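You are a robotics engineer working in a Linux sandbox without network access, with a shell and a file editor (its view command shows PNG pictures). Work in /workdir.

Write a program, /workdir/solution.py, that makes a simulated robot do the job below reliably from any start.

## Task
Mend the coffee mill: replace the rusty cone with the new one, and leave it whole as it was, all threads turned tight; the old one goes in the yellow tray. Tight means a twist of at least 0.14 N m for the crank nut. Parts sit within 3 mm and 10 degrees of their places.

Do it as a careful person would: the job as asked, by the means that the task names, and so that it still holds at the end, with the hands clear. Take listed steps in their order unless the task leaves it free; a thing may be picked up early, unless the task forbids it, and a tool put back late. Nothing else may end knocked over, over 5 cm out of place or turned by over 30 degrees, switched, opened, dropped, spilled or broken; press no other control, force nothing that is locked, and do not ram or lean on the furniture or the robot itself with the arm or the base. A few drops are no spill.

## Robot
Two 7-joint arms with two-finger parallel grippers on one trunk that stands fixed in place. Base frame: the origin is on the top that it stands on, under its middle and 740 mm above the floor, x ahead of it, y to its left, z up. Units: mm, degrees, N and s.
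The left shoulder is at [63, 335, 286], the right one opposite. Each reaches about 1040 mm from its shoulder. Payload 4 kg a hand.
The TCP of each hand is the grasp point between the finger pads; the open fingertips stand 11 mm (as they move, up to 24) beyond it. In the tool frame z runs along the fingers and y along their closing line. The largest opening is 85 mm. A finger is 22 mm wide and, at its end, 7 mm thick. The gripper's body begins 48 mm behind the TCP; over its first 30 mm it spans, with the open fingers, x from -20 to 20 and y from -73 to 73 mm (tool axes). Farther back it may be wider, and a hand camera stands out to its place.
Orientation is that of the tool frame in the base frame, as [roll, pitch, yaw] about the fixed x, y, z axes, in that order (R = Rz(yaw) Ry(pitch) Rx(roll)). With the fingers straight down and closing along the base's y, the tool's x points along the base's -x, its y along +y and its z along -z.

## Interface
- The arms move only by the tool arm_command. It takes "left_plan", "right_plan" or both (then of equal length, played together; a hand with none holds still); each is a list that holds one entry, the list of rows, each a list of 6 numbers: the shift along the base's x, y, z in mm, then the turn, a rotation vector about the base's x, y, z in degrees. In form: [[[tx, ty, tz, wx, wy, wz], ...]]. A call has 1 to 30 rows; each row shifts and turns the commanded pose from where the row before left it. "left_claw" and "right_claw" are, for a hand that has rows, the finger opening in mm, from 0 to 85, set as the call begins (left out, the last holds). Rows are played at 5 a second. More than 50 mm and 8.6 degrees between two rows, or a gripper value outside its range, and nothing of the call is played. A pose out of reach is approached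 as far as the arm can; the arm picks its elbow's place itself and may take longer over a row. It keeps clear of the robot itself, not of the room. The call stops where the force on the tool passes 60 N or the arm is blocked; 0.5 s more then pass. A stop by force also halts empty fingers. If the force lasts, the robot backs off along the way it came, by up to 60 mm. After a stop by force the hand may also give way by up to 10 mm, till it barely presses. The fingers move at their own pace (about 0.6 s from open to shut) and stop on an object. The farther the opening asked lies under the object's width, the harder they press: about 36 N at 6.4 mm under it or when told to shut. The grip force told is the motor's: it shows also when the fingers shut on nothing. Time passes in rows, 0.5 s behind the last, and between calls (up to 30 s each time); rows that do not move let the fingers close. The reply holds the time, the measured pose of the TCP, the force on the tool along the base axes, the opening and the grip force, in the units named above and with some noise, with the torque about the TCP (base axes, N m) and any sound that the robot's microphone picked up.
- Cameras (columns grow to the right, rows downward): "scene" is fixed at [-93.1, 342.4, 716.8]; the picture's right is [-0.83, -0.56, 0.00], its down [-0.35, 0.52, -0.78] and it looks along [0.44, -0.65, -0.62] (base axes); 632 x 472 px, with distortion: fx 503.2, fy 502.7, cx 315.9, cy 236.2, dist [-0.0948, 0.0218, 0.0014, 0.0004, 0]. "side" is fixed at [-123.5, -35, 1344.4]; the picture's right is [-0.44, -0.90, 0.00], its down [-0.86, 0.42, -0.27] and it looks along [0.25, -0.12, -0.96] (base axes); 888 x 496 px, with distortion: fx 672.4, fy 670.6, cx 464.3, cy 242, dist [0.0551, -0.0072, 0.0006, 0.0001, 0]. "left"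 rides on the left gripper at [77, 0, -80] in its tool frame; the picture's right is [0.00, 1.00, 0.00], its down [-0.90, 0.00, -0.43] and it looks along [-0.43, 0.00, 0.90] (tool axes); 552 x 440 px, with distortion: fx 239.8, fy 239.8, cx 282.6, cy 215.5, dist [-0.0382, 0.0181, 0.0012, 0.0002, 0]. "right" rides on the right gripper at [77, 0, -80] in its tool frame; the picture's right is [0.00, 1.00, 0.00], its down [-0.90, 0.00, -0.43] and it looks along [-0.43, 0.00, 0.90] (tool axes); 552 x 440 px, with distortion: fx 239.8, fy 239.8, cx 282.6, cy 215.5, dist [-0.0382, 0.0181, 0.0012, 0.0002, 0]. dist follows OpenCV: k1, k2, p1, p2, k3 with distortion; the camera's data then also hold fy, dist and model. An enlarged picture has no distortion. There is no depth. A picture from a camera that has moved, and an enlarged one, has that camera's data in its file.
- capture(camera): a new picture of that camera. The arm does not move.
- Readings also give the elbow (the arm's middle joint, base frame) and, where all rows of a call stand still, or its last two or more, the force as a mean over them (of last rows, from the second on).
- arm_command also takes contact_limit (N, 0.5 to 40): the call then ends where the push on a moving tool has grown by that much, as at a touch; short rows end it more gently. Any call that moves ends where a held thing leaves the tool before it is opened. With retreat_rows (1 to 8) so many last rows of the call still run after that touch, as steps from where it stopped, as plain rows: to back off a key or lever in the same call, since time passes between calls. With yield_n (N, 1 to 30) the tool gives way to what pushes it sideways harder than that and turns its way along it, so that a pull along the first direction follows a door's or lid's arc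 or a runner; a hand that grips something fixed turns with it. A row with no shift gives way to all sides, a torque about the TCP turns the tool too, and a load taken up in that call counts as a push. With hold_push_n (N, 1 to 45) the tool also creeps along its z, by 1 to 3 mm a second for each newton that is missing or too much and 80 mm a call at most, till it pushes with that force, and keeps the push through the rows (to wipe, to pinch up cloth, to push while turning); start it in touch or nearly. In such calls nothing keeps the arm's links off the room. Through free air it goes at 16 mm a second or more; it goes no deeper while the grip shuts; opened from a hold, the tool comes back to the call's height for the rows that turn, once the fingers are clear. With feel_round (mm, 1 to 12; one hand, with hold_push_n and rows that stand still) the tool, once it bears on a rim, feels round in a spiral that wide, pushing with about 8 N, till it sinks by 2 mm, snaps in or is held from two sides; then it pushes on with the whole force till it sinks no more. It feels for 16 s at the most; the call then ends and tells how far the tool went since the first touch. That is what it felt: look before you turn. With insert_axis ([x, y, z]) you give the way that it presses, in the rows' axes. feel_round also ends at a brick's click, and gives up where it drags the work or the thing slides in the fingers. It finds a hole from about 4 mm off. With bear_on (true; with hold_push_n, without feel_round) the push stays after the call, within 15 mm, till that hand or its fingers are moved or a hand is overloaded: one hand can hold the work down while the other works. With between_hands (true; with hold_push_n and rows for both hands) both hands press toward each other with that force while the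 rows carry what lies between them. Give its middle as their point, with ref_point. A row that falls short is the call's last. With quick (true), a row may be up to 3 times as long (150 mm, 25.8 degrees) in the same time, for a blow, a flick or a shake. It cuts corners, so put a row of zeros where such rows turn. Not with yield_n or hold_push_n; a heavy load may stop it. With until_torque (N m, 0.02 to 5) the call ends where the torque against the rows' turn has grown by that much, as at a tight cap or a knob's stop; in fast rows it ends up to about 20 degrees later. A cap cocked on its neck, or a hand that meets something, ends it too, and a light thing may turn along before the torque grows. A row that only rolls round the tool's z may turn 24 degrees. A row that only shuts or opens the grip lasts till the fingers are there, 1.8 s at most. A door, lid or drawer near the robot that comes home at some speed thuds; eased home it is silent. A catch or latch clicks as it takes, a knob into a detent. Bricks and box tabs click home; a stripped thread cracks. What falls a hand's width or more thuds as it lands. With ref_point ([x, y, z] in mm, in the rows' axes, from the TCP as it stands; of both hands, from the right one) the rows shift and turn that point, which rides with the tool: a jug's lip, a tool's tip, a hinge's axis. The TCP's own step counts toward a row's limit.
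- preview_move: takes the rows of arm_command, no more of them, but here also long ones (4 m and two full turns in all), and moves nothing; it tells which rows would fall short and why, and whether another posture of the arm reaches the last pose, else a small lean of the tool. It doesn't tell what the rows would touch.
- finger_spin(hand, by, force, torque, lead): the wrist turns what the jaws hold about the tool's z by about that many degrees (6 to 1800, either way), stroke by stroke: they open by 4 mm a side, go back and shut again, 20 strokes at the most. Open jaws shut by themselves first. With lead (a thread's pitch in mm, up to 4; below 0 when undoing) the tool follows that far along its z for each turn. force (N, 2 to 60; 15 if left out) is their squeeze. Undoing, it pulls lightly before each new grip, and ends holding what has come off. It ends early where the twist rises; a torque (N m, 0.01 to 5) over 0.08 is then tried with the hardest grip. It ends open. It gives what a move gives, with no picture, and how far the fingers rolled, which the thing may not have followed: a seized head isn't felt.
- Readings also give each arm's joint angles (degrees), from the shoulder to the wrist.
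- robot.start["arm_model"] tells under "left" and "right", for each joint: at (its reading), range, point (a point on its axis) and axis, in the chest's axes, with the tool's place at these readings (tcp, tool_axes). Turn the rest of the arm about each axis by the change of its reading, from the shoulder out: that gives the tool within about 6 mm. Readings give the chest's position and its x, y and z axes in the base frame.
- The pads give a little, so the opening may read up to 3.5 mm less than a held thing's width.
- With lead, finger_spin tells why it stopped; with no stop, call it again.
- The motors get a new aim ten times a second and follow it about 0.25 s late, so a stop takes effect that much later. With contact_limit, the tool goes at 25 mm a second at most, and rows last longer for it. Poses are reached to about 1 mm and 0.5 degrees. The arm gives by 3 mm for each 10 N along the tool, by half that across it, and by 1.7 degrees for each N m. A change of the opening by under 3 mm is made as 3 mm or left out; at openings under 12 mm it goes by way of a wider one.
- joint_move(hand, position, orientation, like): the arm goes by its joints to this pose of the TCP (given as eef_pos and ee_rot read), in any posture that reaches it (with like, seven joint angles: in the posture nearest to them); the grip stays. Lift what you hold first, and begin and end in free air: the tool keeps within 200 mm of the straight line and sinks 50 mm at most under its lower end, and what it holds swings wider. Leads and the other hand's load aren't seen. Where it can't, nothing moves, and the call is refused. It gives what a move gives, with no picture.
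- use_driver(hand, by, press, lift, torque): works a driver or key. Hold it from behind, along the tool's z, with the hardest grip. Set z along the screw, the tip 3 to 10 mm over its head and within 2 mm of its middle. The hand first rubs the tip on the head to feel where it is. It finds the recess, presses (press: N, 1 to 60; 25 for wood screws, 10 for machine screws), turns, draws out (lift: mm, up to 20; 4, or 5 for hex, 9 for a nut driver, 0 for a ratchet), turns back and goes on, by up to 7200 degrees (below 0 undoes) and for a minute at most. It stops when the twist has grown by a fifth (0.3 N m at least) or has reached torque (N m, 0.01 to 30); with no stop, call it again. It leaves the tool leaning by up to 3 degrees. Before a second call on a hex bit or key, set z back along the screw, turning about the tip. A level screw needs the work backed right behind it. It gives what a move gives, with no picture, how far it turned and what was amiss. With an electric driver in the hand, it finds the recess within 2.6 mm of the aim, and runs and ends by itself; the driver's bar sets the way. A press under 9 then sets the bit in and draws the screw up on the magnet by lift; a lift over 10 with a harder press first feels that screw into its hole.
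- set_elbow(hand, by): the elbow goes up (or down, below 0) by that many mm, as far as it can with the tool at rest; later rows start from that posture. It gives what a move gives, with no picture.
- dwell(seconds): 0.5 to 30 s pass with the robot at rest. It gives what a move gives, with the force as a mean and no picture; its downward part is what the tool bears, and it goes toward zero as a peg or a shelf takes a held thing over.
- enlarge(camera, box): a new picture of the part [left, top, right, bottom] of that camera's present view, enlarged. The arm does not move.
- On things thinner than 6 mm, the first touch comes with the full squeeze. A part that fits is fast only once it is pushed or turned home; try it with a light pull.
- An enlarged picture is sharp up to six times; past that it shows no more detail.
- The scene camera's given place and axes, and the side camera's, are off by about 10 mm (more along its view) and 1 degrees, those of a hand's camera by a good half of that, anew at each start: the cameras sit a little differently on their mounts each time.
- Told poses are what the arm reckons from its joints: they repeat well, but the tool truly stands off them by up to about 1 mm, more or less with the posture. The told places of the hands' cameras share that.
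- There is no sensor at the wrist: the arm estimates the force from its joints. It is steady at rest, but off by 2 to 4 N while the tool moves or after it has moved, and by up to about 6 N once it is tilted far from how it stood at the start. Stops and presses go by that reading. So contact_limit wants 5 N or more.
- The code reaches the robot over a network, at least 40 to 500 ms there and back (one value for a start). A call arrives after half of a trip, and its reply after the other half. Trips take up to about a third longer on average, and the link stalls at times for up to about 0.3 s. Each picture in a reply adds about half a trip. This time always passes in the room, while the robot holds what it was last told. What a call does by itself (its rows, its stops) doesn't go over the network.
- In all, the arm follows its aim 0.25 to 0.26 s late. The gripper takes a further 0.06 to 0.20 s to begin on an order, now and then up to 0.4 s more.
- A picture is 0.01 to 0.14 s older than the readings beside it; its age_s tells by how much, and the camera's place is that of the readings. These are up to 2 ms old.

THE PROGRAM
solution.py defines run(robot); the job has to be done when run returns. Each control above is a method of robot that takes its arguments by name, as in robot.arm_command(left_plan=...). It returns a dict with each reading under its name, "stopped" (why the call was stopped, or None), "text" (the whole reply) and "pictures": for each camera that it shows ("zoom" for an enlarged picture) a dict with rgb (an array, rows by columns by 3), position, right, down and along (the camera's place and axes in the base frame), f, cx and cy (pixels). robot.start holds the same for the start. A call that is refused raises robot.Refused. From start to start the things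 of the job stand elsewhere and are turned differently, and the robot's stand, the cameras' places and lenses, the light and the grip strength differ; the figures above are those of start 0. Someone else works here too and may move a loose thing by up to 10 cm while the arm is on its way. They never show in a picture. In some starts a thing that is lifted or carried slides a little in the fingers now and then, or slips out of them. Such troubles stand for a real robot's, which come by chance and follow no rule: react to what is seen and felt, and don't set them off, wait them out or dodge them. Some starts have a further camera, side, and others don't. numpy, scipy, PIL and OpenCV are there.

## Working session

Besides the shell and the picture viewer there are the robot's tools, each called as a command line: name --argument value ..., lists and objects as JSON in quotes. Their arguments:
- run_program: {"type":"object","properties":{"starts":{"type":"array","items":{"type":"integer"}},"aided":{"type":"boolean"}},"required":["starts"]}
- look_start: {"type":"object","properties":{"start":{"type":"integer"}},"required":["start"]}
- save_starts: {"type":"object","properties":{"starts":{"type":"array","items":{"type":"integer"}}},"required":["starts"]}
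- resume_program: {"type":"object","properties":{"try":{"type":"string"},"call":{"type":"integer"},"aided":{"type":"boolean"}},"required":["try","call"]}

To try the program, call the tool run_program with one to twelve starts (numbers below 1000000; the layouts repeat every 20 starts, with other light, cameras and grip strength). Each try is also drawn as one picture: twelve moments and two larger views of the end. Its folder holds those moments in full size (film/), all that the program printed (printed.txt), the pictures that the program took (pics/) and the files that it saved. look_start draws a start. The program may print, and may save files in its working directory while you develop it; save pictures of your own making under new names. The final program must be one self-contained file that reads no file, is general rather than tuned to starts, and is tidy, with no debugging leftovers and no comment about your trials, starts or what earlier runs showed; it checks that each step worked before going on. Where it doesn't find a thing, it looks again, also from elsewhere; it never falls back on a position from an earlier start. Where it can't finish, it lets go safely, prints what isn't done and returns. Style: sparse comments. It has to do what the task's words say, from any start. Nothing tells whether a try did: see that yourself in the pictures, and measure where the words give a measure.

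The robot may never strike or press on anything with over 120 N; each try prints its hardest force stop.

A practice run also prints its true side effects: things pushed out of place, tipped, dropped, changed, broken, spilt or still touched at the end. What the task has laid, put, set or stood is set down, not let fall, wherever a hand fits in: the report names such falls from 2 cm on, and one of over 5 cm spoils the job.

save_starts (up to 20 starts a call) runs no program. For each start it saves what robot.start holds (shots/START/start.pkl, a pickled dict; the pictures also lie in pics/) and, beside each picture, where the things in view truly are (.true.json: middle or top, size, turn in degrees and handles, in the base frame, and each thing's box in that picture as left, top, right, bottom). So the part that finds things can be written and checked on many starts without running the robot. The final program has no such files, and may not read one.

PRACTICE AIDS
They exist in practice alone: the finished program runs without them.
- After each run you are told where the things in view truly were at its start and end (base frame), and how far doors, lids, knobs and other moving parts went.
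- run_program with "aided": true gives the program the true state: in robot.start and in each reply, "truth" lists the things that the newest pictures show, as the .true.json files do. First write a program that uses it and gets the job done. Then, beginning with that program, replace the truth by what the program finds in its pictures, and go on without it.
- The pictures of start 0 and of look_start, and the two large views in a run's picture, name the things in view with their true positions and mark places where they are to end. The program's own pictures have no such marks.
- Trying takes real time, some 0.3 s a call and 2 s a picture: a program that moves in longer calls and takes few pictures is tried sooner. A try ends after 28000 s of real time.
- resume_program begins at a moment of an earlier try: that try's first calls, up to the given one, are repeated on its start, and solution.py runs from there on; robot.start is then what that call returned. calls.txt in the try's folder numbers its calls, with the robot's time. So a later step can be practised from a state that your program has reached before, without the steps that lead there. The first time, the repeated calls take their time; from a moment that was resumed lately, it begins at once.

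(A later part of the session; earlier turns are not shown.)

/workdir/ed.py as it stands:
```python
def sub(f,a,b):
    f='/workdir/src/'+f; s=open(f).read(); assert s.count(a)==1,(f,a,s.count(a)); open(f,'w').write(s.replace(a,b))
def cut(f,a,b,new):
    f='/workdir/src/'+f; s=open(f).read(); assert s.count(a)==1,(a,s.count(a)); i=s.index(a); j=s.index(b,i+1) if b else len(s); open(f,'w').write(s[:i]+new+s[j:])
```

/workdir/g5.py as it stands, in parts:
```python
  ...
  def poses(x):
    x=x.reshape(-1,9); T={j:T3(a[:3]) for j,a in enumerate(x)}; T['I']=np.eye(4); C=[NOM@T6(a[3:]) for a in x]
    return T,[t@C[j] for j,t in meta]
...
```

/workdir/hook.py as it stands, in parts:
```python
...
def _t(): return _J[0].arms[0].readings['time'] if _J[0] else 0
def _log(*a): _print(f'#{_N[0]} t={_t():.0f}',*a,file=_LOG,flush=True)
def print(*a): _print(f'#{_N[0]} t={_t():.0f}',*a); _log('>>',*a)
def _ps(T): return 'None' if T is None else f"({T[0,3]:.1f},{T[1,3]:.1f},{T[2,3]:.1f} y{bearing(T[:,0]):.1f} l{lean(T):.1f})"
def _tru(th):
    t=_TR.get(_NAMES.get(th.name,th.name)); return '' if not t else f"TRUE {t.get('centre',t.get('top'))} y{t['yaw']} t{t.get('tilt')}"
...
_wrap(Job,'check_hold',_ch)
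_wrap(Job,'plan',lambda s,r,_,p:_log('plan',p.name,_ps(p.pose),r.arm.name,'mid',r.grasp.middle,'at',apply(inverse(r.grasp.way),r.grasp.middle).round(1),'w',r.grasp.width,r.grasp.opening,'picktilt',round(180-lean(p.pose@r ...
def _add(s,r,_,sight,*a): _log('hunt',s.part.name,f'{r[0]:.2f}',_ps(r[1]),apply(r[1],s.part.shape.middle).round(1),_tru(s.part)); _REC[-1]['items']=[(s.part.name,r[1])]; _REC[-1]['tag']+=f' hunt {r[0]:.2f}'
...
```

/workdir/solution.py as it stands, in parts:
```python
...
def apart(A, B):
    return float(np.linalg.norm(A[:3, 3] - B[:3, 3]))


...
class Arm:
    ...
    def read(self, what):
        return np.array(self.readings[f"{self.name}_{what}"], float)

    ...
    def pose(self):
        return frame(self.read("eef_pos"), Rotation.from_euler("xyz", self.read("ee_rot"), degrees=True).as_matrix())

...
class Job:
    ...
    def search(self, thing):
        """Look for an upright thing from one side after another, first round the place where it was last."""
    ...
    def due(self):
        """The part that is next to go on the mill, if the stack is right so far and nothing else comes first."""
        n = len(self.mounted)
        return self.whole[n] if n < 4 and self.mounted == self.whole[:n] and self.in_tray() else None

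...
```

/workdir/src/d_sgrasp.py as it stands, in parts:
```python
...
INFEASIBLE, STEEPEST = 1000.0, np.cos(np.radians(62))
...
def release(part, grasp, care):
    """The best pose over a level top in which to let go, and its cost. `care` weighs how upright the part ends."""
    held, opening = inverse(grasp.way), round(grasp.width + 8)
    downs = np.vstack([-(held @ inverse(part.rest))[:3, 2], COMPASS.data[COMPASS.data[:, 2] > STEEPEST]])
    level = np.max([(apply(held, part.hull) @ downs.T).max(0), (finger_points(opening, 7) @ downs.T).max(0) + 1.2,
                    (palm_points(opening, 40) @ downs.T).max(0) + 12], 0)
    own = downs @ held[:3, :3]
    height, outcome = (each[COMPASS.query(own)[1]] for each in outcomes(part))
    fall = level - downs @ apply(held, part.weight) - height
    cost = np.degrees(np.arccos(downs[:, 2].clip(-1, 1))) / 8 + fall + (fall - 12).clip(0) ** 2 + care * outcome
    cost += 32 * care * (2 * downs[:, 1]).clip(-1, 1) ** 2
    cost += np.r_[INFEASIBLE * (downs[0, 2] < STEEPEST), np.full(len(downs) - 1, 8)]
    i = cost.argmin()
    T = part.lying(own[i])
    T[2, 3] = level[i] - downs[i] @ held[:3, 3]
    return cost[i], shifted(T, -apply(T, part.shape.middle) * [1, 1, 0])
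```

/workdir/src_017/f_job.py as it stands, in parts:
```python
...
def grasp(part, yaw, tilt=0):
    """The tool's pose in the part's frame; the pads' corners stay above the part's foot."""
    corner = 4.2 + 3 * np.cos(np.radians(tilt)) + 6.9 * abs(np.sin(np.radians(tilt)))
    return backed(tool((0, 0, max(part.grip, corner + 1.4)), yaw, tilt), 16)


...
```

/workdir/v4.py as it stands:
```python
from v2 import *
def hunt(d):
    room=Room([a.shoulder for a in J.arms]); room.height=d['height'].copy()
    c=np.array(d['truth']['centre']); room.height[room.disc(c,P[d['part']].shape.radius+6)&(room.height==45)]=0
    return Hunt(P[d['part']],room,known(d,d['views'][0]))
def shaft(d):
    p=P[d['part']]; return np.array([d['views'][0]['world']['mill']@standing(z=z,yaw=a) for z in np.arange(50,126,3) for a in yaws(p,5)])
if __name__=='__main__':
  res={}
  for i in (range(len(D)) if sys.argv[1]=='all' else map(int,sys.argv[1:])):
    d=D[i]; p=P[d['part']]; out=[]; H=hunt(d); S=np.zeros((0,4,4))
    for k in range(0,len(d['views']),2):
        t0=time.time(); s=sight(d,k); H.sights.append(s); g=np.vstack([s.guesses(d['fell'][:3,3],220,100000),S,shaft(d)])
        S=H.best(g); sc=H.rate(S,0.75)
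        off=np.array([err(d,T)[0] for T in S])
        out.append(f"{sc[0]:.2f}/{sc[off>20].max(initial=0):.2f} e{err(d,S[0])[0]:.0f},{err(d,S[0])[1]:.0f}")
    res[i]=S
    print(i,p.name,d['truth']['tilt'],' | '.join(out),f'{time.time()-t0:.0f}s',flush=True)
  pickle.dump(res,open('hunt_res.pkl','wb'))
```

```bash
cd /workdir; python - <<'E'
from ed import *
sub('d_sgrasp.py','''    cost += np.r_[INFEASIBLE * (downs[0, 2] < STEEPEST), np.full(len(downs) - 1, 8)]''','''    cost += INFEASIBLE * ((downs[:, 2] < STEEPEST) | (downs[:, 0] < -0.73)) + 8 * (np.arange(len(downs)) > 0)''')
E
(python w1.py 0 7 13 17 4 2 > o1.txt 2>&1 & python w1.py 21 19 25 33 1 3 5 > o2.txt 2>&1; wait); cat o1.txt o2.txt | cut -c1-420
```

```text
0 k nut 180  l* p0 at[0, -3] +16 gap7 t10>8 a l162>161 z0 8s | r p0 at[0, -4] +16 gap10 t14>47 a l103>90 z-0 6s | r p0 at[4, -6] +8 gap10 t20>47 a l53>39 z0 5s | l* p0 at[0, -7] +16 gap10 t19>20 a l0>0 z0 4s
7 k nut 128  off rank | off  bar | r* p0 at[-8, -4] +8 gap2 t5>29 a l101>90 z0 10s | r* p0 at[0, -6] +16 gap4 t22>46 a l25>0 z1 1s
13 k nut 90  r* p0 at[-8, -7] +16 gap2 t32>33 a l27>0 z-0 4s
17 e bar 180  l p3 at[4, -7] +15 gap3 t0>44 a l136>90 z2 3s | r* p1 at[11, -4] +15 gap10 t10>37 a l43>0 z0 1s
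4 k nut 122  off rank | off  bar | r* p0 at[-8, -6] +8 gap3 t2>18 a l103>90 z-0 7s | r* p0 at[-4, -7] +16 gap5 t31>37 a l23>0 z2 2s
2 e bar 90  l* p1 at[11, -7] +15 gap10 t0>47 a l43>0 z0 2s
21 k nut 180  l* p0 at[0, -6] +16 gap4 t9>11 a l159>161 z0 7s | l* p0 at[8, -7] +16 gap9 t43>16 a l104>90 z0 3s | l* p0 at[0, -6] +16 gap4 t30>33 a l27>0 z-0 1s
19 k nut 123  off rank | off  bar | l p0 at[11, -7] +8 gap2 t51>48 a l24>0 z11 6s
25 k nut 113  off rank | off  bar | l* p0 at[11, -7] +8 gap2 t44>46 a l25>0 z10 5s
33 k nut 13  off rank | r* p0 at[4, 1] +8 gap1 t14>0 a l0>0 z0 5s
1 crank 77  l* p2 at[0, -4] +15 gap10 t14>57 a l38>3 z0 3s
3  cone 106  r* p0 at[-4, -5] +14 gap1 t6>4 a l107>105 z0 7s | l p0 at[0, -4] +14 gap10 t18>47 a l43>0 z0 3s
5 crank 77  r* p2 at[-4, -4] +15 gap10 t26>16 a l91>77 z0 2s | l p4 at[0, -7] +15 gap10 t4>56 a l24>3 z0 1s
```

```bash
cd /workdir; cat > hook_drop.py <<'E'

# ---- dev: let a part go mid-carry, to practise the recovery
import os as _os, re as _re
_S=int(_re.search(r'start(\d+)',_os.getcwd()).group(1))
_rng=np.random.default_rng(_S)
_LIFTS=[('crank nut',1),('crank',1),('bridge bar',1),('rusty cone',1),('new cone',1),('bridge bar',2),('crank',2),('crank nut',2)]
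_DROPS={_LIFTS[i]:_rng.uniform(35,160) for i in {_S%8,(_S+3+(_S//8)%3)%8}}
_G={'left':None}
_olift=Job.lift
def _lift(s,arm,part,grasp):
    key=(part.name,1 if part in s.mounted or part in (s.new,s.rusty) else 2 if s.due() is part and grasp.plain else 0)
    _G['left']=_DROPS.pop(key,None); _olift(s,arm,part,grasp)
Job.lift=_lift
_oplay=Arm.play
def _play(s,poses,claw=None,**o):
    if s.part and _G['left'] is not None:
        d=np.cumsum([apart(a,b) for a,b in zip([s.aim,*poses],poses)])
        if d[-1]>_G['left'] and 'contact_limit' not in o:
            i=int(np.searchsorted(d,_G['left']))+1; _G['left']=None
            _oplay(s,poses[:i],claw,**o); _log('FORCED DROP',s.part.name,_ps(s.pose@s.held)); part,s.part=s.part,None
            _oplay(s,[s.aim],s.grasp.width+12); s.part=part
            return _oplay(s,[s.aim],0)
        _G['left']-=d[-1]
    return _oplay(s,poses,claw,**o)
Arm.play=_play
E
cat > mk.sh <<'E'
#!/bin/bash
cd /workdir; cat src/*.py > solution.py; [ "$1" = final ] || cat hook.py >> solution.py; [ "$1" = drop ] && cat hook_drop.py >> solution.py; python -c "import ast;ast.parse(open('solution.py').read())" && wc -l solution.py
E
python - <<'E'
s=open('/workdir/hook.py').read()
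s=s.replace("""r.arm.name,'mid',r.grasp.middle,'at'""","""r.arm.name,'kind',r.grasp.kind,'at'""")
s=s.replace("def print(*a): _print(f'#{_N[0]} t={_t():.0f}',*a); _log('>>',*a)","def print(*a):\n    if not a[0].startswith('Looking'): _print(f'#{_N[0]} t={_t():.0f}',*a)\n    _log('>>',*a)")
open('/workdir/hook.py','w').write(s)
E
./mk.sh drop
```

```text
2045 solution.py
```

run_program --starts '[0,1,2,3,4,5,6,7]' --aided true

```text
start 0: the program did not end by itself; ended at 501 s after 309 calls; force stops 0; side effects: none; picture: runs/020_start0/film.png
truly, at the start (base frame, mm): coffee mill middle [214.0, -219.0, 63.0], turned -64.0 degrees; new cone middle [251.0, 8.0, 17.0], turned 30.0 degrees; bridge bar middle [214.0, -219.0, 93.0], turned -63.0 degrees; mill crank middle [178.0, -237.0, 121.0], turned -153.0 degrees; crank nut middle [214.0, -219.0, 125.0], turned -64.0 degrees; rusty cone middle [214.0, -219.0, 67.0], turned -64.0 degrees; scrap top [242.0, -406.0, 4.0], turned -107.0 degrees; splash guard middle [572.0, 12.0, 12.0], turned -90.0 degrees; fondue lid middle [447.0, 42.0, 15.0], turned -90.0 degrees; leaflet middle [491.0, -301.0, 133.0], turned -107.0 degrees; green fondue fork middle [534.0, 199.0, 15.0], turned 0.0 degrees; fondue pot middle [652.0, 147.0, 28.0], turned -90.0 degrees; blue fondue fork middle [498.0, 199.0, 15.0], turned 0.0 degrees; white fondue fork middle [462.0, 199.0, 15.0], turned 0.0 degrees; yellow fondue fork middle [426.0, 199.0, 15.0], turned 0.0 degrees; fork rest middle [482.0, 192.0, 6.0], turned -90.0 degrees
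truly, at the end (base frame, mm): coffee mill middle [214.0, -219.0, 63.0], turned -63.0 degrees; new cone middle [251.0, 8.0, 17.0], turned 30.0 degrees; bridge bar middle [333.0, 21.0, 9.0], turned -60.0 degrees; mill crank middle [133.0, -99.0, 19.0], turned -140.0 degrees; crank nut middle [332.0, -104.0, 10.0], turned 145.0 degrees; rusty cone middle [214.0, -219.0, 67.0], turned -75.0 degrees; scrap top [242.0, -406.0, 4.0], turned -107.0 degrees; yellow tray middle [242.0, -406.0, 11.0], turned -107.0 degrees; leaflet middle [491.0, -301.0, 133.0], turned -107.0 degrees; fondue lid middle [447.0, 42.0, 15.0], turned -90.0 degrees; splash guard middle [572.0, 12.0, 12.0], turned -90.0 degrees
#168 t=257 Trouble: the crank nut slipped out of the fingers.
#293 t=482 Trouble: the rusty cone slipped out of the fingers.

start 1: the program did not end by itself; ended at 562 s after 389 calls; force stops 0; side effects: none; picture: runs/020_start1/film.png
truly, at the start (base frame, mm): coffee mill middle [187.0, 28.0, 63.0], turned -80.0 degrees; new cone middle [265.0, 142.0, 17.0], turned -106.0 degrees; bridge bar middle [187.0, 28.0, 93.0], turned -80.0 degrees; mill crank middle [147.0, 21.0, 121.0], turned -170.0 degrees; crank nut middle [187.0, 28.0, 125.0], turned -80.0 degrees; rusty cone middle [187.0, 28.0, 67.0], turned -80.0 degrees; scrap top [264.0, -216.0, 4.0], turned -125.0 degrees; fondue lid middle [497.0, 242.0, 15.0], turned -90.0 degrees; leaflet middle [494.0, -172.0, 133.0], turned -99.0 degrees; yellow fondue fork middle [476.0, 399.0, 15.0], turned 0.0 degrees; white fondue fork middle [512.0, 399.0, 15.0], turned 0.0 degrees; blue fondue fork middle [548.0, 399.0, 15.0], turned 0.0 degrees; splash guard middle [622.0, 212.0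, 12.0], turned -90.0 degrees; green fondue fork middle [584.0, 399.0, 15.0], turned 0.0 degrees; fork rest middle [532.0, 392.0, 6.0], turned -90.0 degrees; yellow tray middle [264.0, -216.0, 11.0], turned -125.0 degrees
truly, at the end (base frame, mm): coffee mill middle [187.0, 28.0, 63.0], turned -80.0 degrees; new cone middle [227.0, 90.0, 67.0], turned -104.0 degrees; bridge bar middle [327.0, -13.0, 9.0], turned -80.0 degrees; mill crank middle [337.0, 163.0, 19.0], turned 58.0 degrees; crank nut middle [167.0, 169.0, 10.0], turned -22.0 degrees; rusty cone middle [264.0, -216.0, 21.0], turned -58.0 degrees; scrap top [264.0, -216.0, 4.0], turned -125.0 degrees; yellow tray middle [264.0, -216.0, 11.0], turned -125.0 degrees; leaflet middle [494.0, -172.0, 133.0], turned -99.0 degrees; fondue lid middle [497.0, 242.0, 15.0], turned -90.0 degrees; yellow fondue fork middle [476.0, 399.0, 15.0], turned 0.0 degrees
#190 t=251 Trouble: the crank slipped out of the fingers.
#239 t=328 Trouble: the spot is taken.
#242 t=330 Trouble: the spot is taken.
#353 t=495 Trouble: the new cone slipped out of the fingers.

start 2: the program ran to its end; ended at 1099 s after 543 calls; force stops 0; side effects: none; picture: runs/020_start2/film.png
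truly, at the start (base frame, mm): coffee mill middle [133.0, -117.0, 63.0], turned -89.0 degrees; new cone middle [38.0, 156.0, 17.0], turned -170.0 degrees; bridge bar middle [133.0, -117.0, 93.0], turned -89.0 degrees; mill crank middle [93.0, -118.0, 121.0], turned -179.0 degrees; crank nut middle [133.0, -117.0, 125.0], turned -89.0 degrees; rusty cone middle [133.0, -117.0, 67.0], turned -89.0 degrees; scrap top [297.0, -26.0, 4.0], turned -56.0 degrees; leaflet middle [473.0, 154.0, 133.0], turned -63.0 degrees; yellow tray middle [297.0, -26.0, 11.0], turned -56.0 degrees
truly, at the end (base frame, mm): coffee mill middle [133.0, -117.0, 63.0], turned -89.0 degrees; new cone middle [133.0, -118.0, 67.0], turned -48.0 degrees; bridge bar middle [133.0, -118.0, 93.0], turned -89.0 degrees; mill crank middle [93.0, -118.0, 121.0], turned -180.0 degrees; crank nut middle [133.0, -117.0, 125.0], turned -11.0 degrees; rusty cone middle [298.0, -26.0, 21.0], turned -95.0 degrees; scrap top [297.0, -26.0, 4.0], turned -56.0 degrees; yellow tray middle [297.0, -26.0, 11.0], turned -56.0 degrees; leaflet middle [473.0, 154.0, 133.0], turned -63.0 degrees
#153 t=268 Trouble: the spot is taken.
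#157 t=275 Trouble: the spot is taken.
#181 t=309 Trouble: the spot is taken.
#208 t=352 Trouble: the bridge bar slipped out of the fingers.
#300 t=480 Trouble: the left arm has no clear way.
#369 t=636 Trouble: the bridge bar slipped out of the fingers.
#409 t=706 Trouble: the crank was not where it had been.
#536 t=1090 The nut stands at 114.8 mm and has borne 0.35 N m.
#540 t=1093 The mill is mended.
real 1199 cpu 138

start 3: the program ran to its end; ended at 663 s after 565 calls; force stops 0; side effects: none; picture: runs/020_start3/film.png
truly, at the start (base frame, mm): coffee mill middle [263.0, 25.0, 63.0], turned -63.0 degrees; new cone middle [111.0, 118.0, 17.0], turned -72.0 degrees; bridge bar middle [263.0, 25.0, 93.0], turned -63.0 degrees; mill crank middle [227.0, 7.0, 121.0], turned -153.0 degrees; crank nut middle [263.0, 25.0, 125.0], turned -63.0 degrees; rusty cone middle [263.0, 25.0, 67.0], turned -63.0 degrees; scrap top [438.0, -78.0, 4.0], turned -41.0 degrees; yellow tray middle [438.0, -78.0, 11.0], turned -41.0 degrees; leaflet middle [534.0, 143.0, 133.0], turned -65.0 degrees
truly, at the end (base frame, mm): coffee mill middle [263.0, 26.0, 63.0], turned -64.0 degrees; new cone middle [263.0, 26.0, 67.0], turned -66.0 degrees; bridge bar middle [263.0, 26.0, 93.0], turned -64.0 degrees; mill crank middle [95.0, 74.0, 12.0], turned -124.0 degrees; crank nut middle [223.0, 165.0, 10.0], turned -163.0 degrees; rusty cone middle [439.0, -79.0, 21.0], turned -96.0 degrees; scrap top [438.0, -78.0, 4.0], turned -41.0 degrees; fondue lid middle [251.0, 381.0, 15.0], turned -45.0 degrees; yellow fondue fork middle [126.0, 478.0, 15.0], turned 45.0 degrees; white fondue fork middle [151.0, 503.0, 15.0], turned 45.0 degrees; blue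 fondue fork middle [177.0, 528.0, 15.0], turned 45.0 degrees; fork rest middle [169.0, 512.0, 6.0], turned -45.0 degrees
#237 t=330 Trouble: the rusty cone slipped out of the fingers.
#344 t=490 Trouble: the crank slipped out of the fingers.
#384 t=563 Trouble: the crank has shifted in the fingers.
#392 t=571 Trouble: something lay under the crank.
#400 t=578 Trouble: something lay under the crank.
#408 t=589 Trouble: something lay under the crank.
#416 t=602 Trouble: something lay under the crank.
#425 t=615 Trouble: the right arm stopped: stopped in row 2 (right hand): the arm was blocked (arm near the robot's body); the commanded pose is now the measured one.
#444 t=615 Trouble: the right arm has no clear way.
#463 t=615 Trouble: the right arm has no clear way.
#482 t=615 Trouble: the right arm has no clear way.
#501 t=615 Trouble: the right arm has no clear way.
#520 t=615 Trouble: the right arm has no clear way.
#539 t=615 Trouble: the right arm has no clear way.
#558 t=615 Trouble: the right arm has no clear way.
#558 t=615 Stopping, as too much went wrong. Not done: fit the crank, fit the crank nut, tighten the nut.
real 983 cpu 106

start 4: the program ran to its end; ended at 932 s after 485 calls; force stops 0; side effects: none; picture: runs/020_start4/film.png
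truly, at the start (base frame, mm): coffee mill middle [195.0, -64.0, 63.0], turned -100.0 degrees; new cone middle [319.0, -182.0, 17.0], turned 114.0 degrees; bridge bar middle [195.0, -64.0, 93.0], turned -100.0 degrees; mill crank middle [155.0, -57.0, 121.0], turned 171.0 degrees; crank nut middle [195.0, -64.0, 125.0], turned -100.0 degrees; rusty cone middle [195.0, -64.0, 67.0], turned -100.0 degrees; scrap top [229.0, -207.0, 4.0], turned -89.0 degrees; leaflet middle [526.0, -197.0, 133.0], turned -110.0 degrees; fondue lid middle [497.0, 142.0, 15.0], turned -90.0 degrees
truly, at the end (base frame, mm): coffee mill middle [195.0, -64.0, 63.0], turned -100.0 degrees; new cone middle [194.0, -64.0, 67.0], turned 179.0 degrees; bridge bar middle [195.0, -64.0, 93.0], turned -100.0 degrees; mill crank middle [155.0, -57.0, 121.0], turned 170.0 degrees; crank nut middle [195.0, -64.0, 125.0], turned 171.0 degrees; rusty cone middle [229.0, -207.0, 21.0], turned -53.0 degrees; scrap top [229.0, -207.0, 4.0], turned -89.0 degrees; yellow tray middle [229.0, -207.0, 11.0], turned -89.0 degrees; leaflet middle [526.0, -197.0, 133.0], turned -110.0 degrees
#242 t=362 Trouble: the new cone slipped out of the fingers.
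#353 t=555 Trouble: the crank nut slipped out of the fingers.
#479 t=924 The nut stands at 115.2 mm and has borne 0.35 N m.
#483 t=928 The mill is mended.
real 1033 cpu 112

start 5: the program ran to its end; ended at 673 s after 355 calls; force stops 0; side effects: none; picture: runs/020_start5/film.png
truly, at the start (base frame, mm): coffee mill middle [181.0, -24.0, 63.0], turned -87.0 degrees; new cone middle [304.0, 174.0, 17.0], turned 15.0 degrees; bridge bar middle [181.0, -24.0, 93.0], turned -87.0 degrees; mill crank middle [141.0, -26.0, 121.0], turned -177.0 degrees; crank nut middle [181.0, -24.0, 125.0], turned -87.0 degrees; rusty cone middle [181.0, -24.0, 67.0], turned -87.0 degrees; scrap top [203.0, -238.0, 4.0], turned -117.0 degrees; leaflet middle [465.0, -158.0, 133.0], turned -105.0 degrees; fondue lid middle [447.0, 192.0, 15.0], turned -90.0 degrees; splash guard middle [572.0, 162.0, 12.0], turned -90.0 degrees; yellow fondue fork middle [426.0, 349.0, 15.0], turned 0.0 degrees; white fondue fork middle [462.0, 349.0, 15.0], turned 0.0 degrees; blue fondue fork middle [498.0, 349.0, 15.0], turned 0.0 degrees; green fondue fork middle [534.0, 349.0, 15.0], turned 0.0 degrees; fork rest middle [482.0, 342.0, 6.0], turned -90.0 degrees; fondue pot middle [652.0, 297.0, 28.0], turned -90.0 degrees
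truly, at the end (base frame, mm): coffee mill middle [181.0, -24.0, 63.0], turned -87.0 degrees; new cone middle [304.0, 174.0, 17.0], turned 15.0 degrees; bridge bar middle [102.0, -165.0, 9.0], turned -160.0 degrees; mill crank middle [322.0, 37.0, 19.0], turned 80.0 degrees; crank nut middle [263.0, 98.0, 13.0], turned 135.0 degrees; rusty cone middle [181.0, -24.0, 67.0], turned -87.0 degrees; scrap top [203.0, -238.0, 4.0], turned -117.0 degrees; fondue lid middle [447.0, 192.0, 15.0], turned -90.0 degrees; yellow fondue fork middle [426.0, 349.0, 15.0], turned 0.0 degrees; leaflet middle [465.0, -158.0, 133.0], turned -105.0 degrees; white fondue fork middle [462.0, 349.0, 15.0], turned 0.0 degrees; splash guard middle [572.0, 162.0, 12.0], turned -90.0 degrees; blue fondue fork middle [498.0, 349.0, 15.0], turned 0.0 degrees; fork rest middle [482.0, 342.0, 6.0], turned -90.0 degrees; green fondue fork middle [534.0, 349.0, 15.0], turned 0.0 degrees; yellow tray middle [203.0, -238.0, 11.0], turned -117.0 degrees
#163 t=240 Trouble: the crank nut slipped out of the fingers.
#188 t=282 Trouble: no hand can get at the crank nut.
#242 t=411 Trouble: no hand can get at the crank nut.
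#341 t=653 Trouble: the crank nut has shifted in the fingers.
#341 t=653 Stopping, as no hand can get at the crank nut. Not done: put the rusty cone in the tray, fit the new cone, fit the bridge bar, fit the crank, fit the crank nut, tighten the nut.
real 859 cpu 175

start 6: the program ran to its end; ended at 1718 s after 845 calls; force stops 0; side effects: none; picture: runs/020_start6/film.png
truly, at the start (base frame, mm): coffee mill middle [158.0, -118.0, 63.0], turned -122.0 degrees; new cone middle [289.0, -61.0, 17.0], turned 124.0 degrees; bridge bar middle [158.0, -118.0, 93.0], turned -122.0 degrees; mill crank middle [124.0, -97.0, 121.0], turned 149.0 degrees; crank nut middle [158.0, -118.0, 125.0], turned -122.0 degrees; rusty cone middle [158.0, -118.0, 67.0], turned -122.0 degrees; scrap top [218.0, -373.0, 4.0], turned -103.0 degrees; splash guard middle [572.0, 12.0, 12.0], turned -90.0 degrees; fondue lid middle [447.0, 42.0, 15.0], turned -90.0 degrees; green fondue fork middle [534.0, 199.0, 15.0], turned 0.0 degrees; fondue pot middle [652.0, 147.0, 28.0], turned -90.0 degrees; blue fondue fork middle [498.0, 199.0, 15.0], turned 0.0 degrees; white fondue fork middle [462.0, 199.0, 15.0], turned 0.0 degrees; leaflet middle [487.0, -315.0, 133.0], turned -107.0 degrees; yellow fondue fork middle [426.0, 199.0, 15.0], turned 0.0 degrees; fork rest middle [482.0, 192.0, 6.0], turned -90.0 degrees
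truly, at the end (base frame, mm): coffee mill middle [158.0, -118.0, 63.0], turned -122.0 degrees; new cone middle [157.0, -118.0, 67.0], turned 164.0 degrees; bridge bar middle [157.0, -118.0, 93.0], turned -122.0 degrees; mill crank middle [124.0, -97.0, 121.0], turned 148.0 degrees; crank nut middle [158.0, -118.0, 125.0], turned -130.0 degrees; rusty cone middle [218.0, -373.0, 21.0], turned 26.0 degrees; scrap top [218.0, -373.0, 4.0], turned -103.0 degrees; yellow tray middle [218.0, -373.0, 11.0], turned -103.0 degrees; leaflet middle [487.0, -315.0, 133.0], turned -107.0 degrees
#194 t=302 Trouble: the crank slipped out of the fingers.
#237 t=394 Trouble: the spot is taken.
#371 t=646 Trouble: the bridge bar was not where it had been.
#491 t=877 Trouble: the crank has shifted in the fingers.
#607 t=1130 Trouble: the spot is taken.
#662 t=1224 Trouble: the crank slipped out of the fingers.
#838 t=1707 The nut stands at 114.6 mm and has borne 0.35 N m.
#842 t=1711 The mill is mended.
real 1692 cpu 275

start 7: the program ran to its end; ended at 726 s after 502 calls; force stops 0; side effects: none; picture: runs/020_start7/film.png
truly, at the start (base frame, mm): coffee mill middle [182.0, 110.0, 63.0], turned -10.0 degrees; new cone middle [42.0, 216.0, 17.0], turned 123.0 degrees; bridge bar middle [182.0, 110.0, 93.0], turned -10.0 degrees; mill crank middle [175.0, 70.0, 121.0], turned -100.0 degrees; crank nut middle [182.0, 110.0, 125.0], turned -10.0 degrees; rusty cone middle [182.0, 110.0, 67.0], turned -10.0 degrees; scrap top [355.0, -19.0, 4.0], turned -46.0 degrees; yellow tray middle [355.0, -19.0, 11.0], turned -46.0 degrees; leaflet middle [438.0, 238.0, 133.0], turned -60.0 degrees; splash guard middle [290.0, 519.0, 12.0], turned -45.0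 degrees; fondue pot middle [251.0, 671.0, 28.0], turned -45.0 degrees; fondue lid middle [180.0, 452.0, 15.0], turned -45.0 degrees; green fondue fork middle [131.0, 625.0, 15.0], turned 45.0 degrees; blue fondue fork middle [106.0, 599.0, 15.0], turned 45.0 degrees; white fondue fork middle [80.0, 574.0, 15.0], turned 45.0 degrees
truly, at the end (base frame, mm): coffee mill middle [182.0, 110.0, 63.0], turned -10.0 degrees; new cone middle [182.0, 110.0, 67.0], turned 34.0 degrees; bridge bar middle [182.0, 110.0, 93.0], turned -10.0 degrees; mill crank middle [175.0, 69.0, 118.0], turned -100.0 degrees; crank nut middle [245.0, -68.0, 13.0], turned 105.0 degrees; rusty cone middle [354.0, -18.0, 21.0], turned -90.0 degrees; scrap top [353.0, -18.0, 4.0], turned -45.0 degrees; yellow tray middle [353.0, -18.0, 11.0], turned -45.0 degrees; leaflet middle [438.0, 238.0, 133.0], turned -60.0 degrees
#206 t=271 Trouble: the bridge bar slipped out of the fingers.
#426 t=578 Trouble: the crank nut slipped out of the fingers.
#470 t=667 Trouble: the spot is taken.
#475 t=678 Trouble: the spot is taken.
#478 t=680 Trouble: the spot is taken.
#483 t=691 Trouble: the spot is taken.
#487 t=699 Trouble: the spot is taken.
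#490 t=705 Trouble: the spot is taken.
#490 t=705 Stopping, as no hand can get at the crank nut. Not done: fit the crank nut, tighten the nut.
real 933 cpu 135
```

```bash
cd /workdir; ls runs/020_start0; tail -5 runs/020_start0/printed.txt; tail -4 runs/020_start0/trace.txt | cut -c1-250; tail -3 runs/020_start0/calls.txt | cut -c1-200; echo; tail -4 runs/020_start1/trace.txt | cut -c1-250; cat runs/020_start1/printed.txt; dmesg 2>/dev/null | tail -5; free -m; cat /sys/fs/cgroup/memory.events /sys/fs/cgroup/memory.max /sys/fs/cgroup/memory.peak 2>/dev/null
```

```text
calls.txt
film
film.png
pics
printed.txt
solution.py
trace.txt
#168 t=257 Trouble: the crank nut slipped out of the fingers.
#293 t=482 Trouble: the rusty cone slipped out of the fingers.
#295 t=484 >> Looking for the rusty cone.
#297 t=484    arm_command left {'left_plan': 12, 'left_claw': 85.0} [213.8, -211.7, 208.7] [-179.9, -14.9, -90.0] F [0.6, -2.2, -1.8] M -0.05 w 85.1 el [175.1, 147.0, 647.0] q7 10.7  []
#302 t=488 hunt rusty cone 0.00 (213.2,-220.6,58.7 y-36.8 l2.1) [ 214.  -221.4   75.1] TRUE [214.0, -219.0, 67.0] y-75.0 t0
#304 t=488    arm_command left {'left_plan': 18, 'left_claw': 85.0} [244.1, -218.6, 204.6] [-180.0, -0.1, 0.2] F [0.2, -1.4, -1.0] M -0.04 w 85.1 el [136.0, 63.8, 603.0] q7 -68.2  []
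307 500.4 s enlarge
308 500.8 s enlarge
309 501.1 s enlarge

#380 t=548    arm_command right {'right_plan': 5} [107.1, -600.5, 450.2] [-179.8, 0.0, -79.9] F [-1.2, -0.8, 0.3] M -0.11 w 85.3 el [-125.9, -417.9, 653.0] q7 -40.6  []
#381 t=550    set_elbow right {'by': 200} [107.4, -600.5, 450.2] [-179.8, 0.1, -79.9] F [-0.7, 0.1, 0.7] M -0.09 w 85.3 el [-17.2, -318.0, 699.1] q7 -12.3  ['right hand out of reach, approached as far as the arm can: row 1']
#383 t=552    arm_command left {'left_plan': 30, 'left_claw': 85.0} [271.7, 113.9, 231.3] [179.8, 0.0, -99.1] F [-0.6, 0.4, 0.2] M -0.08 w 85.0 el [133.0, 346.2, 699.9] q7 41.5  []
#384 t=559    arm_command left {'left_plan': 8, 'left_claw': 85.0} [211.2, 63.6, 205.3] [180.0, 0.2, -119.9] F [-0.6, -1.3, -1.0] M -0.05 w 85.0 el [173.9, 320.1, 691.0] q7 39.3  []
#190 t=251 Trouble: the crank slipped out of the fingers.
#239 t=328 Trouble: the spot is taken.
#242 t=330 Trouble: the spot is taken.
#353 t=495 Trouble: the new cone slipped out of the fingers.
               total        used        free      shared  buff/cache   available
Mem:            3984         354        3643          13         214        3630
Swap:              0           0           0
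```

```bash
cd /workdir; cat v4.py | head -40; cat v6.py | head -30
```

```text
from v2 import *
def hunt(d):
    room=Room([a.shoulder for a in J.arms]); room.height=d['height'].copy()
    c=np.array(d['truth']['centre']); room.height[room.disc(c,P[d['part']].shape.radius+6)&(room.height==45)]=0
    return Hunt(P[d['part']],room,known(d,d['views'][0]))
def shaft(d):
    p=P[d['part']]; return np.array([d['views'][0]['world']['mill']@standing(z=z,yaw=a) for z in np.arange(50,126,3) for a in yaws(p,5)])
if __name__=='__main__':
  res={}
  for i in (range(len(D)) if sys.argv[1]=='all' else map(int,sys.argv[1:])):
    d=D[i]; p=P[d['part']]; out=[]; H=hunt(d); S=np.zeros((0,4,4))
    for k in range(0,len(d['views']),2):
        t0=time.time(); s=sight(d,k); H.sights.append(s); g=np.vstack([s.guesses(d['fell'][:3,3],220,100000),S,shaft(d)])
        S=H.best(g); sc=H.rate(S,0.75)
        off=np.array([err(d,T)[0] for T in S])
        out.append(f"{sc[0]:.2f}/{sc[off>20].max(initial=0):.2f} e{err(d,S[0])[0]:.0f},{err(d,S[0])[1]:.0f}")
    res[i]=S
    print(i,p.name,d['truth']['tilt'],' | '.join(out),f'{time.time()-t0:.0f}s',flush=True)
  pickle.dump(res,open('hunt_res.pkl','wb'))
from v4 import *
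import v2
res={}
neg=sys.argv[1]=='neg'
for i in (range(len(D)) if sys.argv[1]=='all' else range(0,36,2) if neg else map(int,sys.argv[1:])):
    d=D[i]
    if neg:
        w=d['views'][0]['world']; names=[n for n in ('bridge bar','new cone','rusty cone','crank','crank nut') if w[n] is not None and n!=d['part']]
        n=names[(i//2)%len(names)]; d=dict(d,part=n); v2.known=known=lambda d,e:[(P[n].body,T) for n,T in e['world'].items() if T is not None]
    p=P[d['part']]; out=[]; H=hunt(d); H.known=known(d,d['views'][0])
    for k in range(0,len(d['views']),2):
        s=sight(d,k)
        if neg: s.depth=s.depth*~s.view.stencil(pieces(p.shape,w[n]),4); s.mask*=s.depth>0
        q,T=H.add(s,d['fell'][:3,3],shaft(d))
        if k: out.append(f"{q:.2f} e{err(d,T)[0]:.0f},{err(d,T)[1]:.0f}")
    res[i]=T
    print(i,p.name[-5:],' | '.join(out),end=' ;; ',flush=True)
if sys.argv[1]=='all': pickle.dump(res,open('hunt_res.pkl','wb'))
```

```bash
cd /workdir; cat > tr.sh <<'E'
#!/bin/bash
# tr.sh RUN from to [all]
f=/workdir/runs/$1/trace.txt
if [ "$4" = all ]; then cat $f; else grep -v "arm_command\|set_elbow\|Looking" $f; fi | awk -F'[# ]' -v a=$2 -v b=$3 '$2>=a && $2<=b' | cut -c1-${W:-230}
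E
chmod +x tr.sh; ./tr.sh 020_start3 344 384; W=330 ./tr.sh 020_start3 385 400 all; W=330 ./tr.sh 020_start3 416 428 all
```

```text
#344 t=490 >> Trouble: the crank slipped out of the fingers.
#353 t=495 hunt crank 0.00 (254.5,214.5,19.7 y-83.5 l83.1) [278.7 177.2  15.7] TRUE [280.0, 178.0, 12.0] y-85.0 t77
#360 t=506 hunt crank 0.91 (257.0,216.6,7.4 y-84.4 l75.1) [280.1 178.6  10.7] TRUE [280.0, 178.0, 12.0] y-85.0 t77
#367 t=523 hunt crank 0.85 (257.2,216.3,6.9 y-84.5 l75.1) [280.2 178.3  10.6] TRUE [280.0, 178.0, 12.0] y-85.0 t77
#367 t=523 plan crank (257.2,216.3,6.9 y-84.5 l75.1) right kind (2, 0, 1) at [ 0.   0.  20.6] w 12 27 picktilt 15 aside (421.2,-233.1,22.0 y-163.8 l33.3) puttilt 60
#370 t=541 relook crank [  0.41 404.46] (257.3,216.4,8.6 y-84.8 l77.2) TRUE [280.0, 178.0, 12.0] y-85.0 t77
#370 t=541 plan crank (257.3,216.4,8.6 y-84.8 l77.2) right kind (2, 0, 1) at [ 0.   0.  19.1] w 12 27 picktilt 13 aside (421.2,-233.1,22.7 y-163.8 l33.3) puttilt 60
#373 t=544 relook crank [3.1000e-01 3.3692e+02] (257.6,216.6,9.0 y-84.8 l77.1) TRUE [280.0, 178.0, 12.0] y-85.0 t77
#378 t=553 plan crank (257.6,216.6,9.0 y-84.8 l77.1) right kind (2, 0, 1) at [-0.2 -0.  18.8] w 12 27 picktilt 14 aside (421.1,-233.1,22.8 y-163.8 l33.5) puttilt 60
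#384 t=563 hold crank ok=False q=0.50 shift [ 6.94 -0.21 -9.24] turn [ -0.3 -17.9  -1. ] (424.5,-223.6,64.3 y-178.3 l32.9) TRUE [382.0, -255.0, 66.0] y-164.0 t34
#384 t=563 >> Trouble: the crank has shifted in the fingers.
#384 t=563 plan crank (257.6,216.6,9.0 y-84.8 l77.1) right kind (2, 0, 1) at [ 6.8 -0.2  9.6] w 12 27 picktilt 24 aside (466.7,-246.7,27.0 y173.0 l45.3) puttilt 59
#386 t=563    arm_command right {'right_plan': 4} [454.1, -244.6, 103.3] [126.6, -30.2, 7.3] F [0.9, 3.1, -0.5] M -0.11 w 12.2 el [207.9, -37.9, 550.9] q7 -97.1  []
#388 t=565    arm_command right {'right_plan': 2} [454.9, -244.0, 68.1] [126.5, -30.2, 7.4] F [0.5, 3.5, 0.8] M 0.01 w 12.2 el [218.2, -18.0, 520.0] q7 -100.3  []
#389 t=567 hold crank ok=True q=0.46 shift [ 0.28 -0.03 -0.32] turn [-0.1 -0.1 -0.2] (466.6,-246.3,62.5 y173.0 l45.2) TRUE [423.0, -272.0, 48.0] y-173.0 t46
#390 t=567    arm_command right {'right_plan': 1} [455.0, -244.0, 62.7] [126.5, -30.2, 7.4] F [0.8, 4.1, 2.4] M -0.05 w 12.2 el [219.3, -16.0, 516.1] q7 -100.8  []
#391 t=568    arm_command right {'right_plan': 8, 'contact_limit': 6} [454.7, -245.0, 56.4] [126.3, -30.1, 7.5] F [1.3, 3.2, 1.5] M -0.12 w 12.2 el [221.1, -12.0, 509.9] q7 -101.2 stopped in row 4 (right hand): the force on the tool changed by as much as was asked; the commanded pose now lies on the row's line, as far along as t
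#392 t=570    arm_command right {'right_plan': 2} [454.7, -243.9, 103.3] [127.1, -30.8, 7.2] F [1.1, 2.9, 0.2] M -0.14 w 12.2 el [206.0, -38.2, 551.1] q7 -97.7  []
#392 t=571 >> Trouble: something lay under the crank.
#392 t=571 plan crank (257.6,216.6,9.0 y-84.8 l77.1) right kind (2, 0, 1) at [ 7.  -0.2  9.3] w 12 27 picktilt 24 aside (366.9,-202.1,27.2 y153.1 l45.1) puttilt 59
#394 t=571    arm_command right {'right_plan': 6} [357.4, -195.3, 102.8] [126.4, -29.9, -12.5] F [0.6, 2.2, 1.1] M 0.06 w 12.2 el [197.1, -22.0, 537.0] q7 -98.0  []
#396 t=573    arm_command right {'right_plan': 2} [356.8, -195.5, 67.9] [125.9, -30.0, -12.2] F [0.9, 2.4, 1.6] M -0.07 w 12.2 el [204.9, -3.9, 507.9] q7 -99.8  []
#397 t=574 hold crank ok=True q=0.48 shift [ 0.25  0.07 -0.3 ] turn [-0.  -0.3 -0.5] (367.1,-201.5,62.6 y153.3 l44.3) TRUE [317.0, -211.0, 48.0] y167.0 t45
#398 t=574    arm_command right {'right_plan': 1} [357.0, -196.0, 61.6] [125.9, -30.5, -12.2] F [1.5, 2.6, 1.8] M 0.1 w 12.2 el [205.0, 0.0, 503.0] q7 -100.6  []
#399 t=576    arm_command right {'right_plan': 8, 'contact_limit': 6} [357.2, -196.4, 56.1] [126.0, -30.5, -12.3] F [1.3, 3.7, 0.6] M -0.13 w 12.2 el [206.9, 2.0, 498.1] q7 -100.8 stopped in row 4 (right hand): the force on the tool changed by as much as was asked; the commanded pose now lies on the row's line, as far along as t
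#400 t=577    arm_command right {'right_plan': 2} [356.3, -196.3, 102.2] [126.6, -30.5, -12.6] F [-0.4, 2.5, 0.1] M -0.12 w 12.2 el [194.0, -19.8, 537.1] q7 -98.6  []
#400 t=578 >> Trouble: something lay under the crank.
#400 t=578 plan crank (257.6,216.6,9.0 y-84.8 l77.1) right kind (2, 0, 1) at [ 7.3 -0.2  9. ] w 12 27 picktilt 25 aside (151.1,99.6,27.5 y-146.6 l44.7) puttilt 59
#416 t=600    arm_command right {'right_plan': 2} [393.2, -327.8, 102.3] [126.4, -30.8, -31.5] F [1.0, 2.8, -0.4] M -0.1 w 12.2 el [318.0, -119.9, 544.2] q7 -103.7  []
#416 t=602 >> Trouble: something lay under the crank.
#416 t=602 plan crank (257.6,216.6,9.0 y-84.8 l77.1) right kind (2, 0, 1) at [ 7.6 -0.1  8.6] w 12 27 picktilt 25 aside (31.0,159.7,27.8 y-146.4 l44.6) puttilt 59
#418 t=602    arm_command right {'right_plan': 30} [42.2, 144.4, 103.0] [126.6, -30.4, 46.2] F [1.3, 1.1, 0.9] M -0.11 w 12.2 el [-18.1, 57.0, 430.0] q7 -104.3  []
#419 t=609    arm_command right {'right_plan': 4} [20.8, 152.8, 102.7] [126.5, -30.1, 48.5] F [1.9, 0.9, -0.4] M -0.19 w 12.2 el [-21.9, 63.1, 413.1] q7 -104.2  []
#421 t=610    arm_command right {'right_plan': 2} [21.1, 152.9, 67.6] [126.5, -30.1, 48.5] F [-0.4, 0.9, 0.7] M 0.15 w 12.2 el [-27.0, 68.0, 390.1] q7 -105.4  []
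#422 t=612 hold crank ok=True q=0.52 shift [ 0.28 -0.01 -0.1 ] turn [-0.1 -0.9 -0. ] (31.3,159.5,62.8 y-147.2 l44.5) TRUE [13.0, 112.0, 49.0] y-135.0 t46
#423 t=612    arm_command right {'right_plan': 1} [21.3, 153.0, 62.2] [126.2, -30.8, 49.1] F [0.0, 2.4, 1.2] M -0.21 w 12.2 el [-29.8, 68.0, 387.1] q7 -106.1  []
#424 t=613    arm_command right {'right_plan': 8, 'contact_limit': 6} [21.1, 152.7, 54.5] [126.1, -30.4, 49.2] F [-0.4, 1.8, 0.0] M 0.05 w 12.2 el [-31.8, 69.1, 381.0] q7 -105.7 stopped in row 5 (right hand): the force on the tool changed by as much as was asked; the commanded pose now lies on the row's line, as far along as the
#425 t=614    arm_command right {'right_plan': 2} [20.8, 153.2, 58.4] [126.3, -31.0, 49.1] F [-0.2, 0.5, -0.1] M 0.03 w 12.2 el [-33.2, 68.0, 386.0] q7 -106.0 stopped in row 2 (right hand): the arm was blocked (arm near the robot's body); the commanded pose is now the measured one []
#425 t=615 >> Trouble: the right arm stopped: stopped in row 2 (right hand): the arm was blocked (arm near the robot's body); the commanded pose is now the measured one.
#425 t=615 plan crank (257.6,216.6,9.0 y-84.8 l77.1) right kind (2, 0, 1) at [ 7.9 -0.1  8.5] w 12 27 picktilt 26 aside (50.8,179.8,28.0 y-146.2 l44.5) puttilt 59
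#426 t=615   preview right hand would fall short: row 4, 5, 6, 7, 8, 9, 10, 11, 12, 13, 14, 15, 16, 17, 18 (row 4: the arm would meet the robot's body; short by 20.0 mm and 0.0 degrees; another posture of the arm reaches the last pose)
#427 t=615   preview right hand would fall short: row 4, 5, 6, 7, 8, 9, 10, 11, 12, 13, 14, 15, 16, 17, 18 (row 4: the arm would meet the robot's body; short by 31.0 mm and 0.0 degrees; another posture of the arm reaches the last pose)
#428 t=615   preview right hand would fall short: row 4, 5, 6, 7, 8, 9, 10, 11, 12, 13, 14, 15, 16, 17 (row 4: the arm would meet the robot's body; short by 24.0 mm and 0.0 degrees; another posture of the arm reaches the last pose)
```

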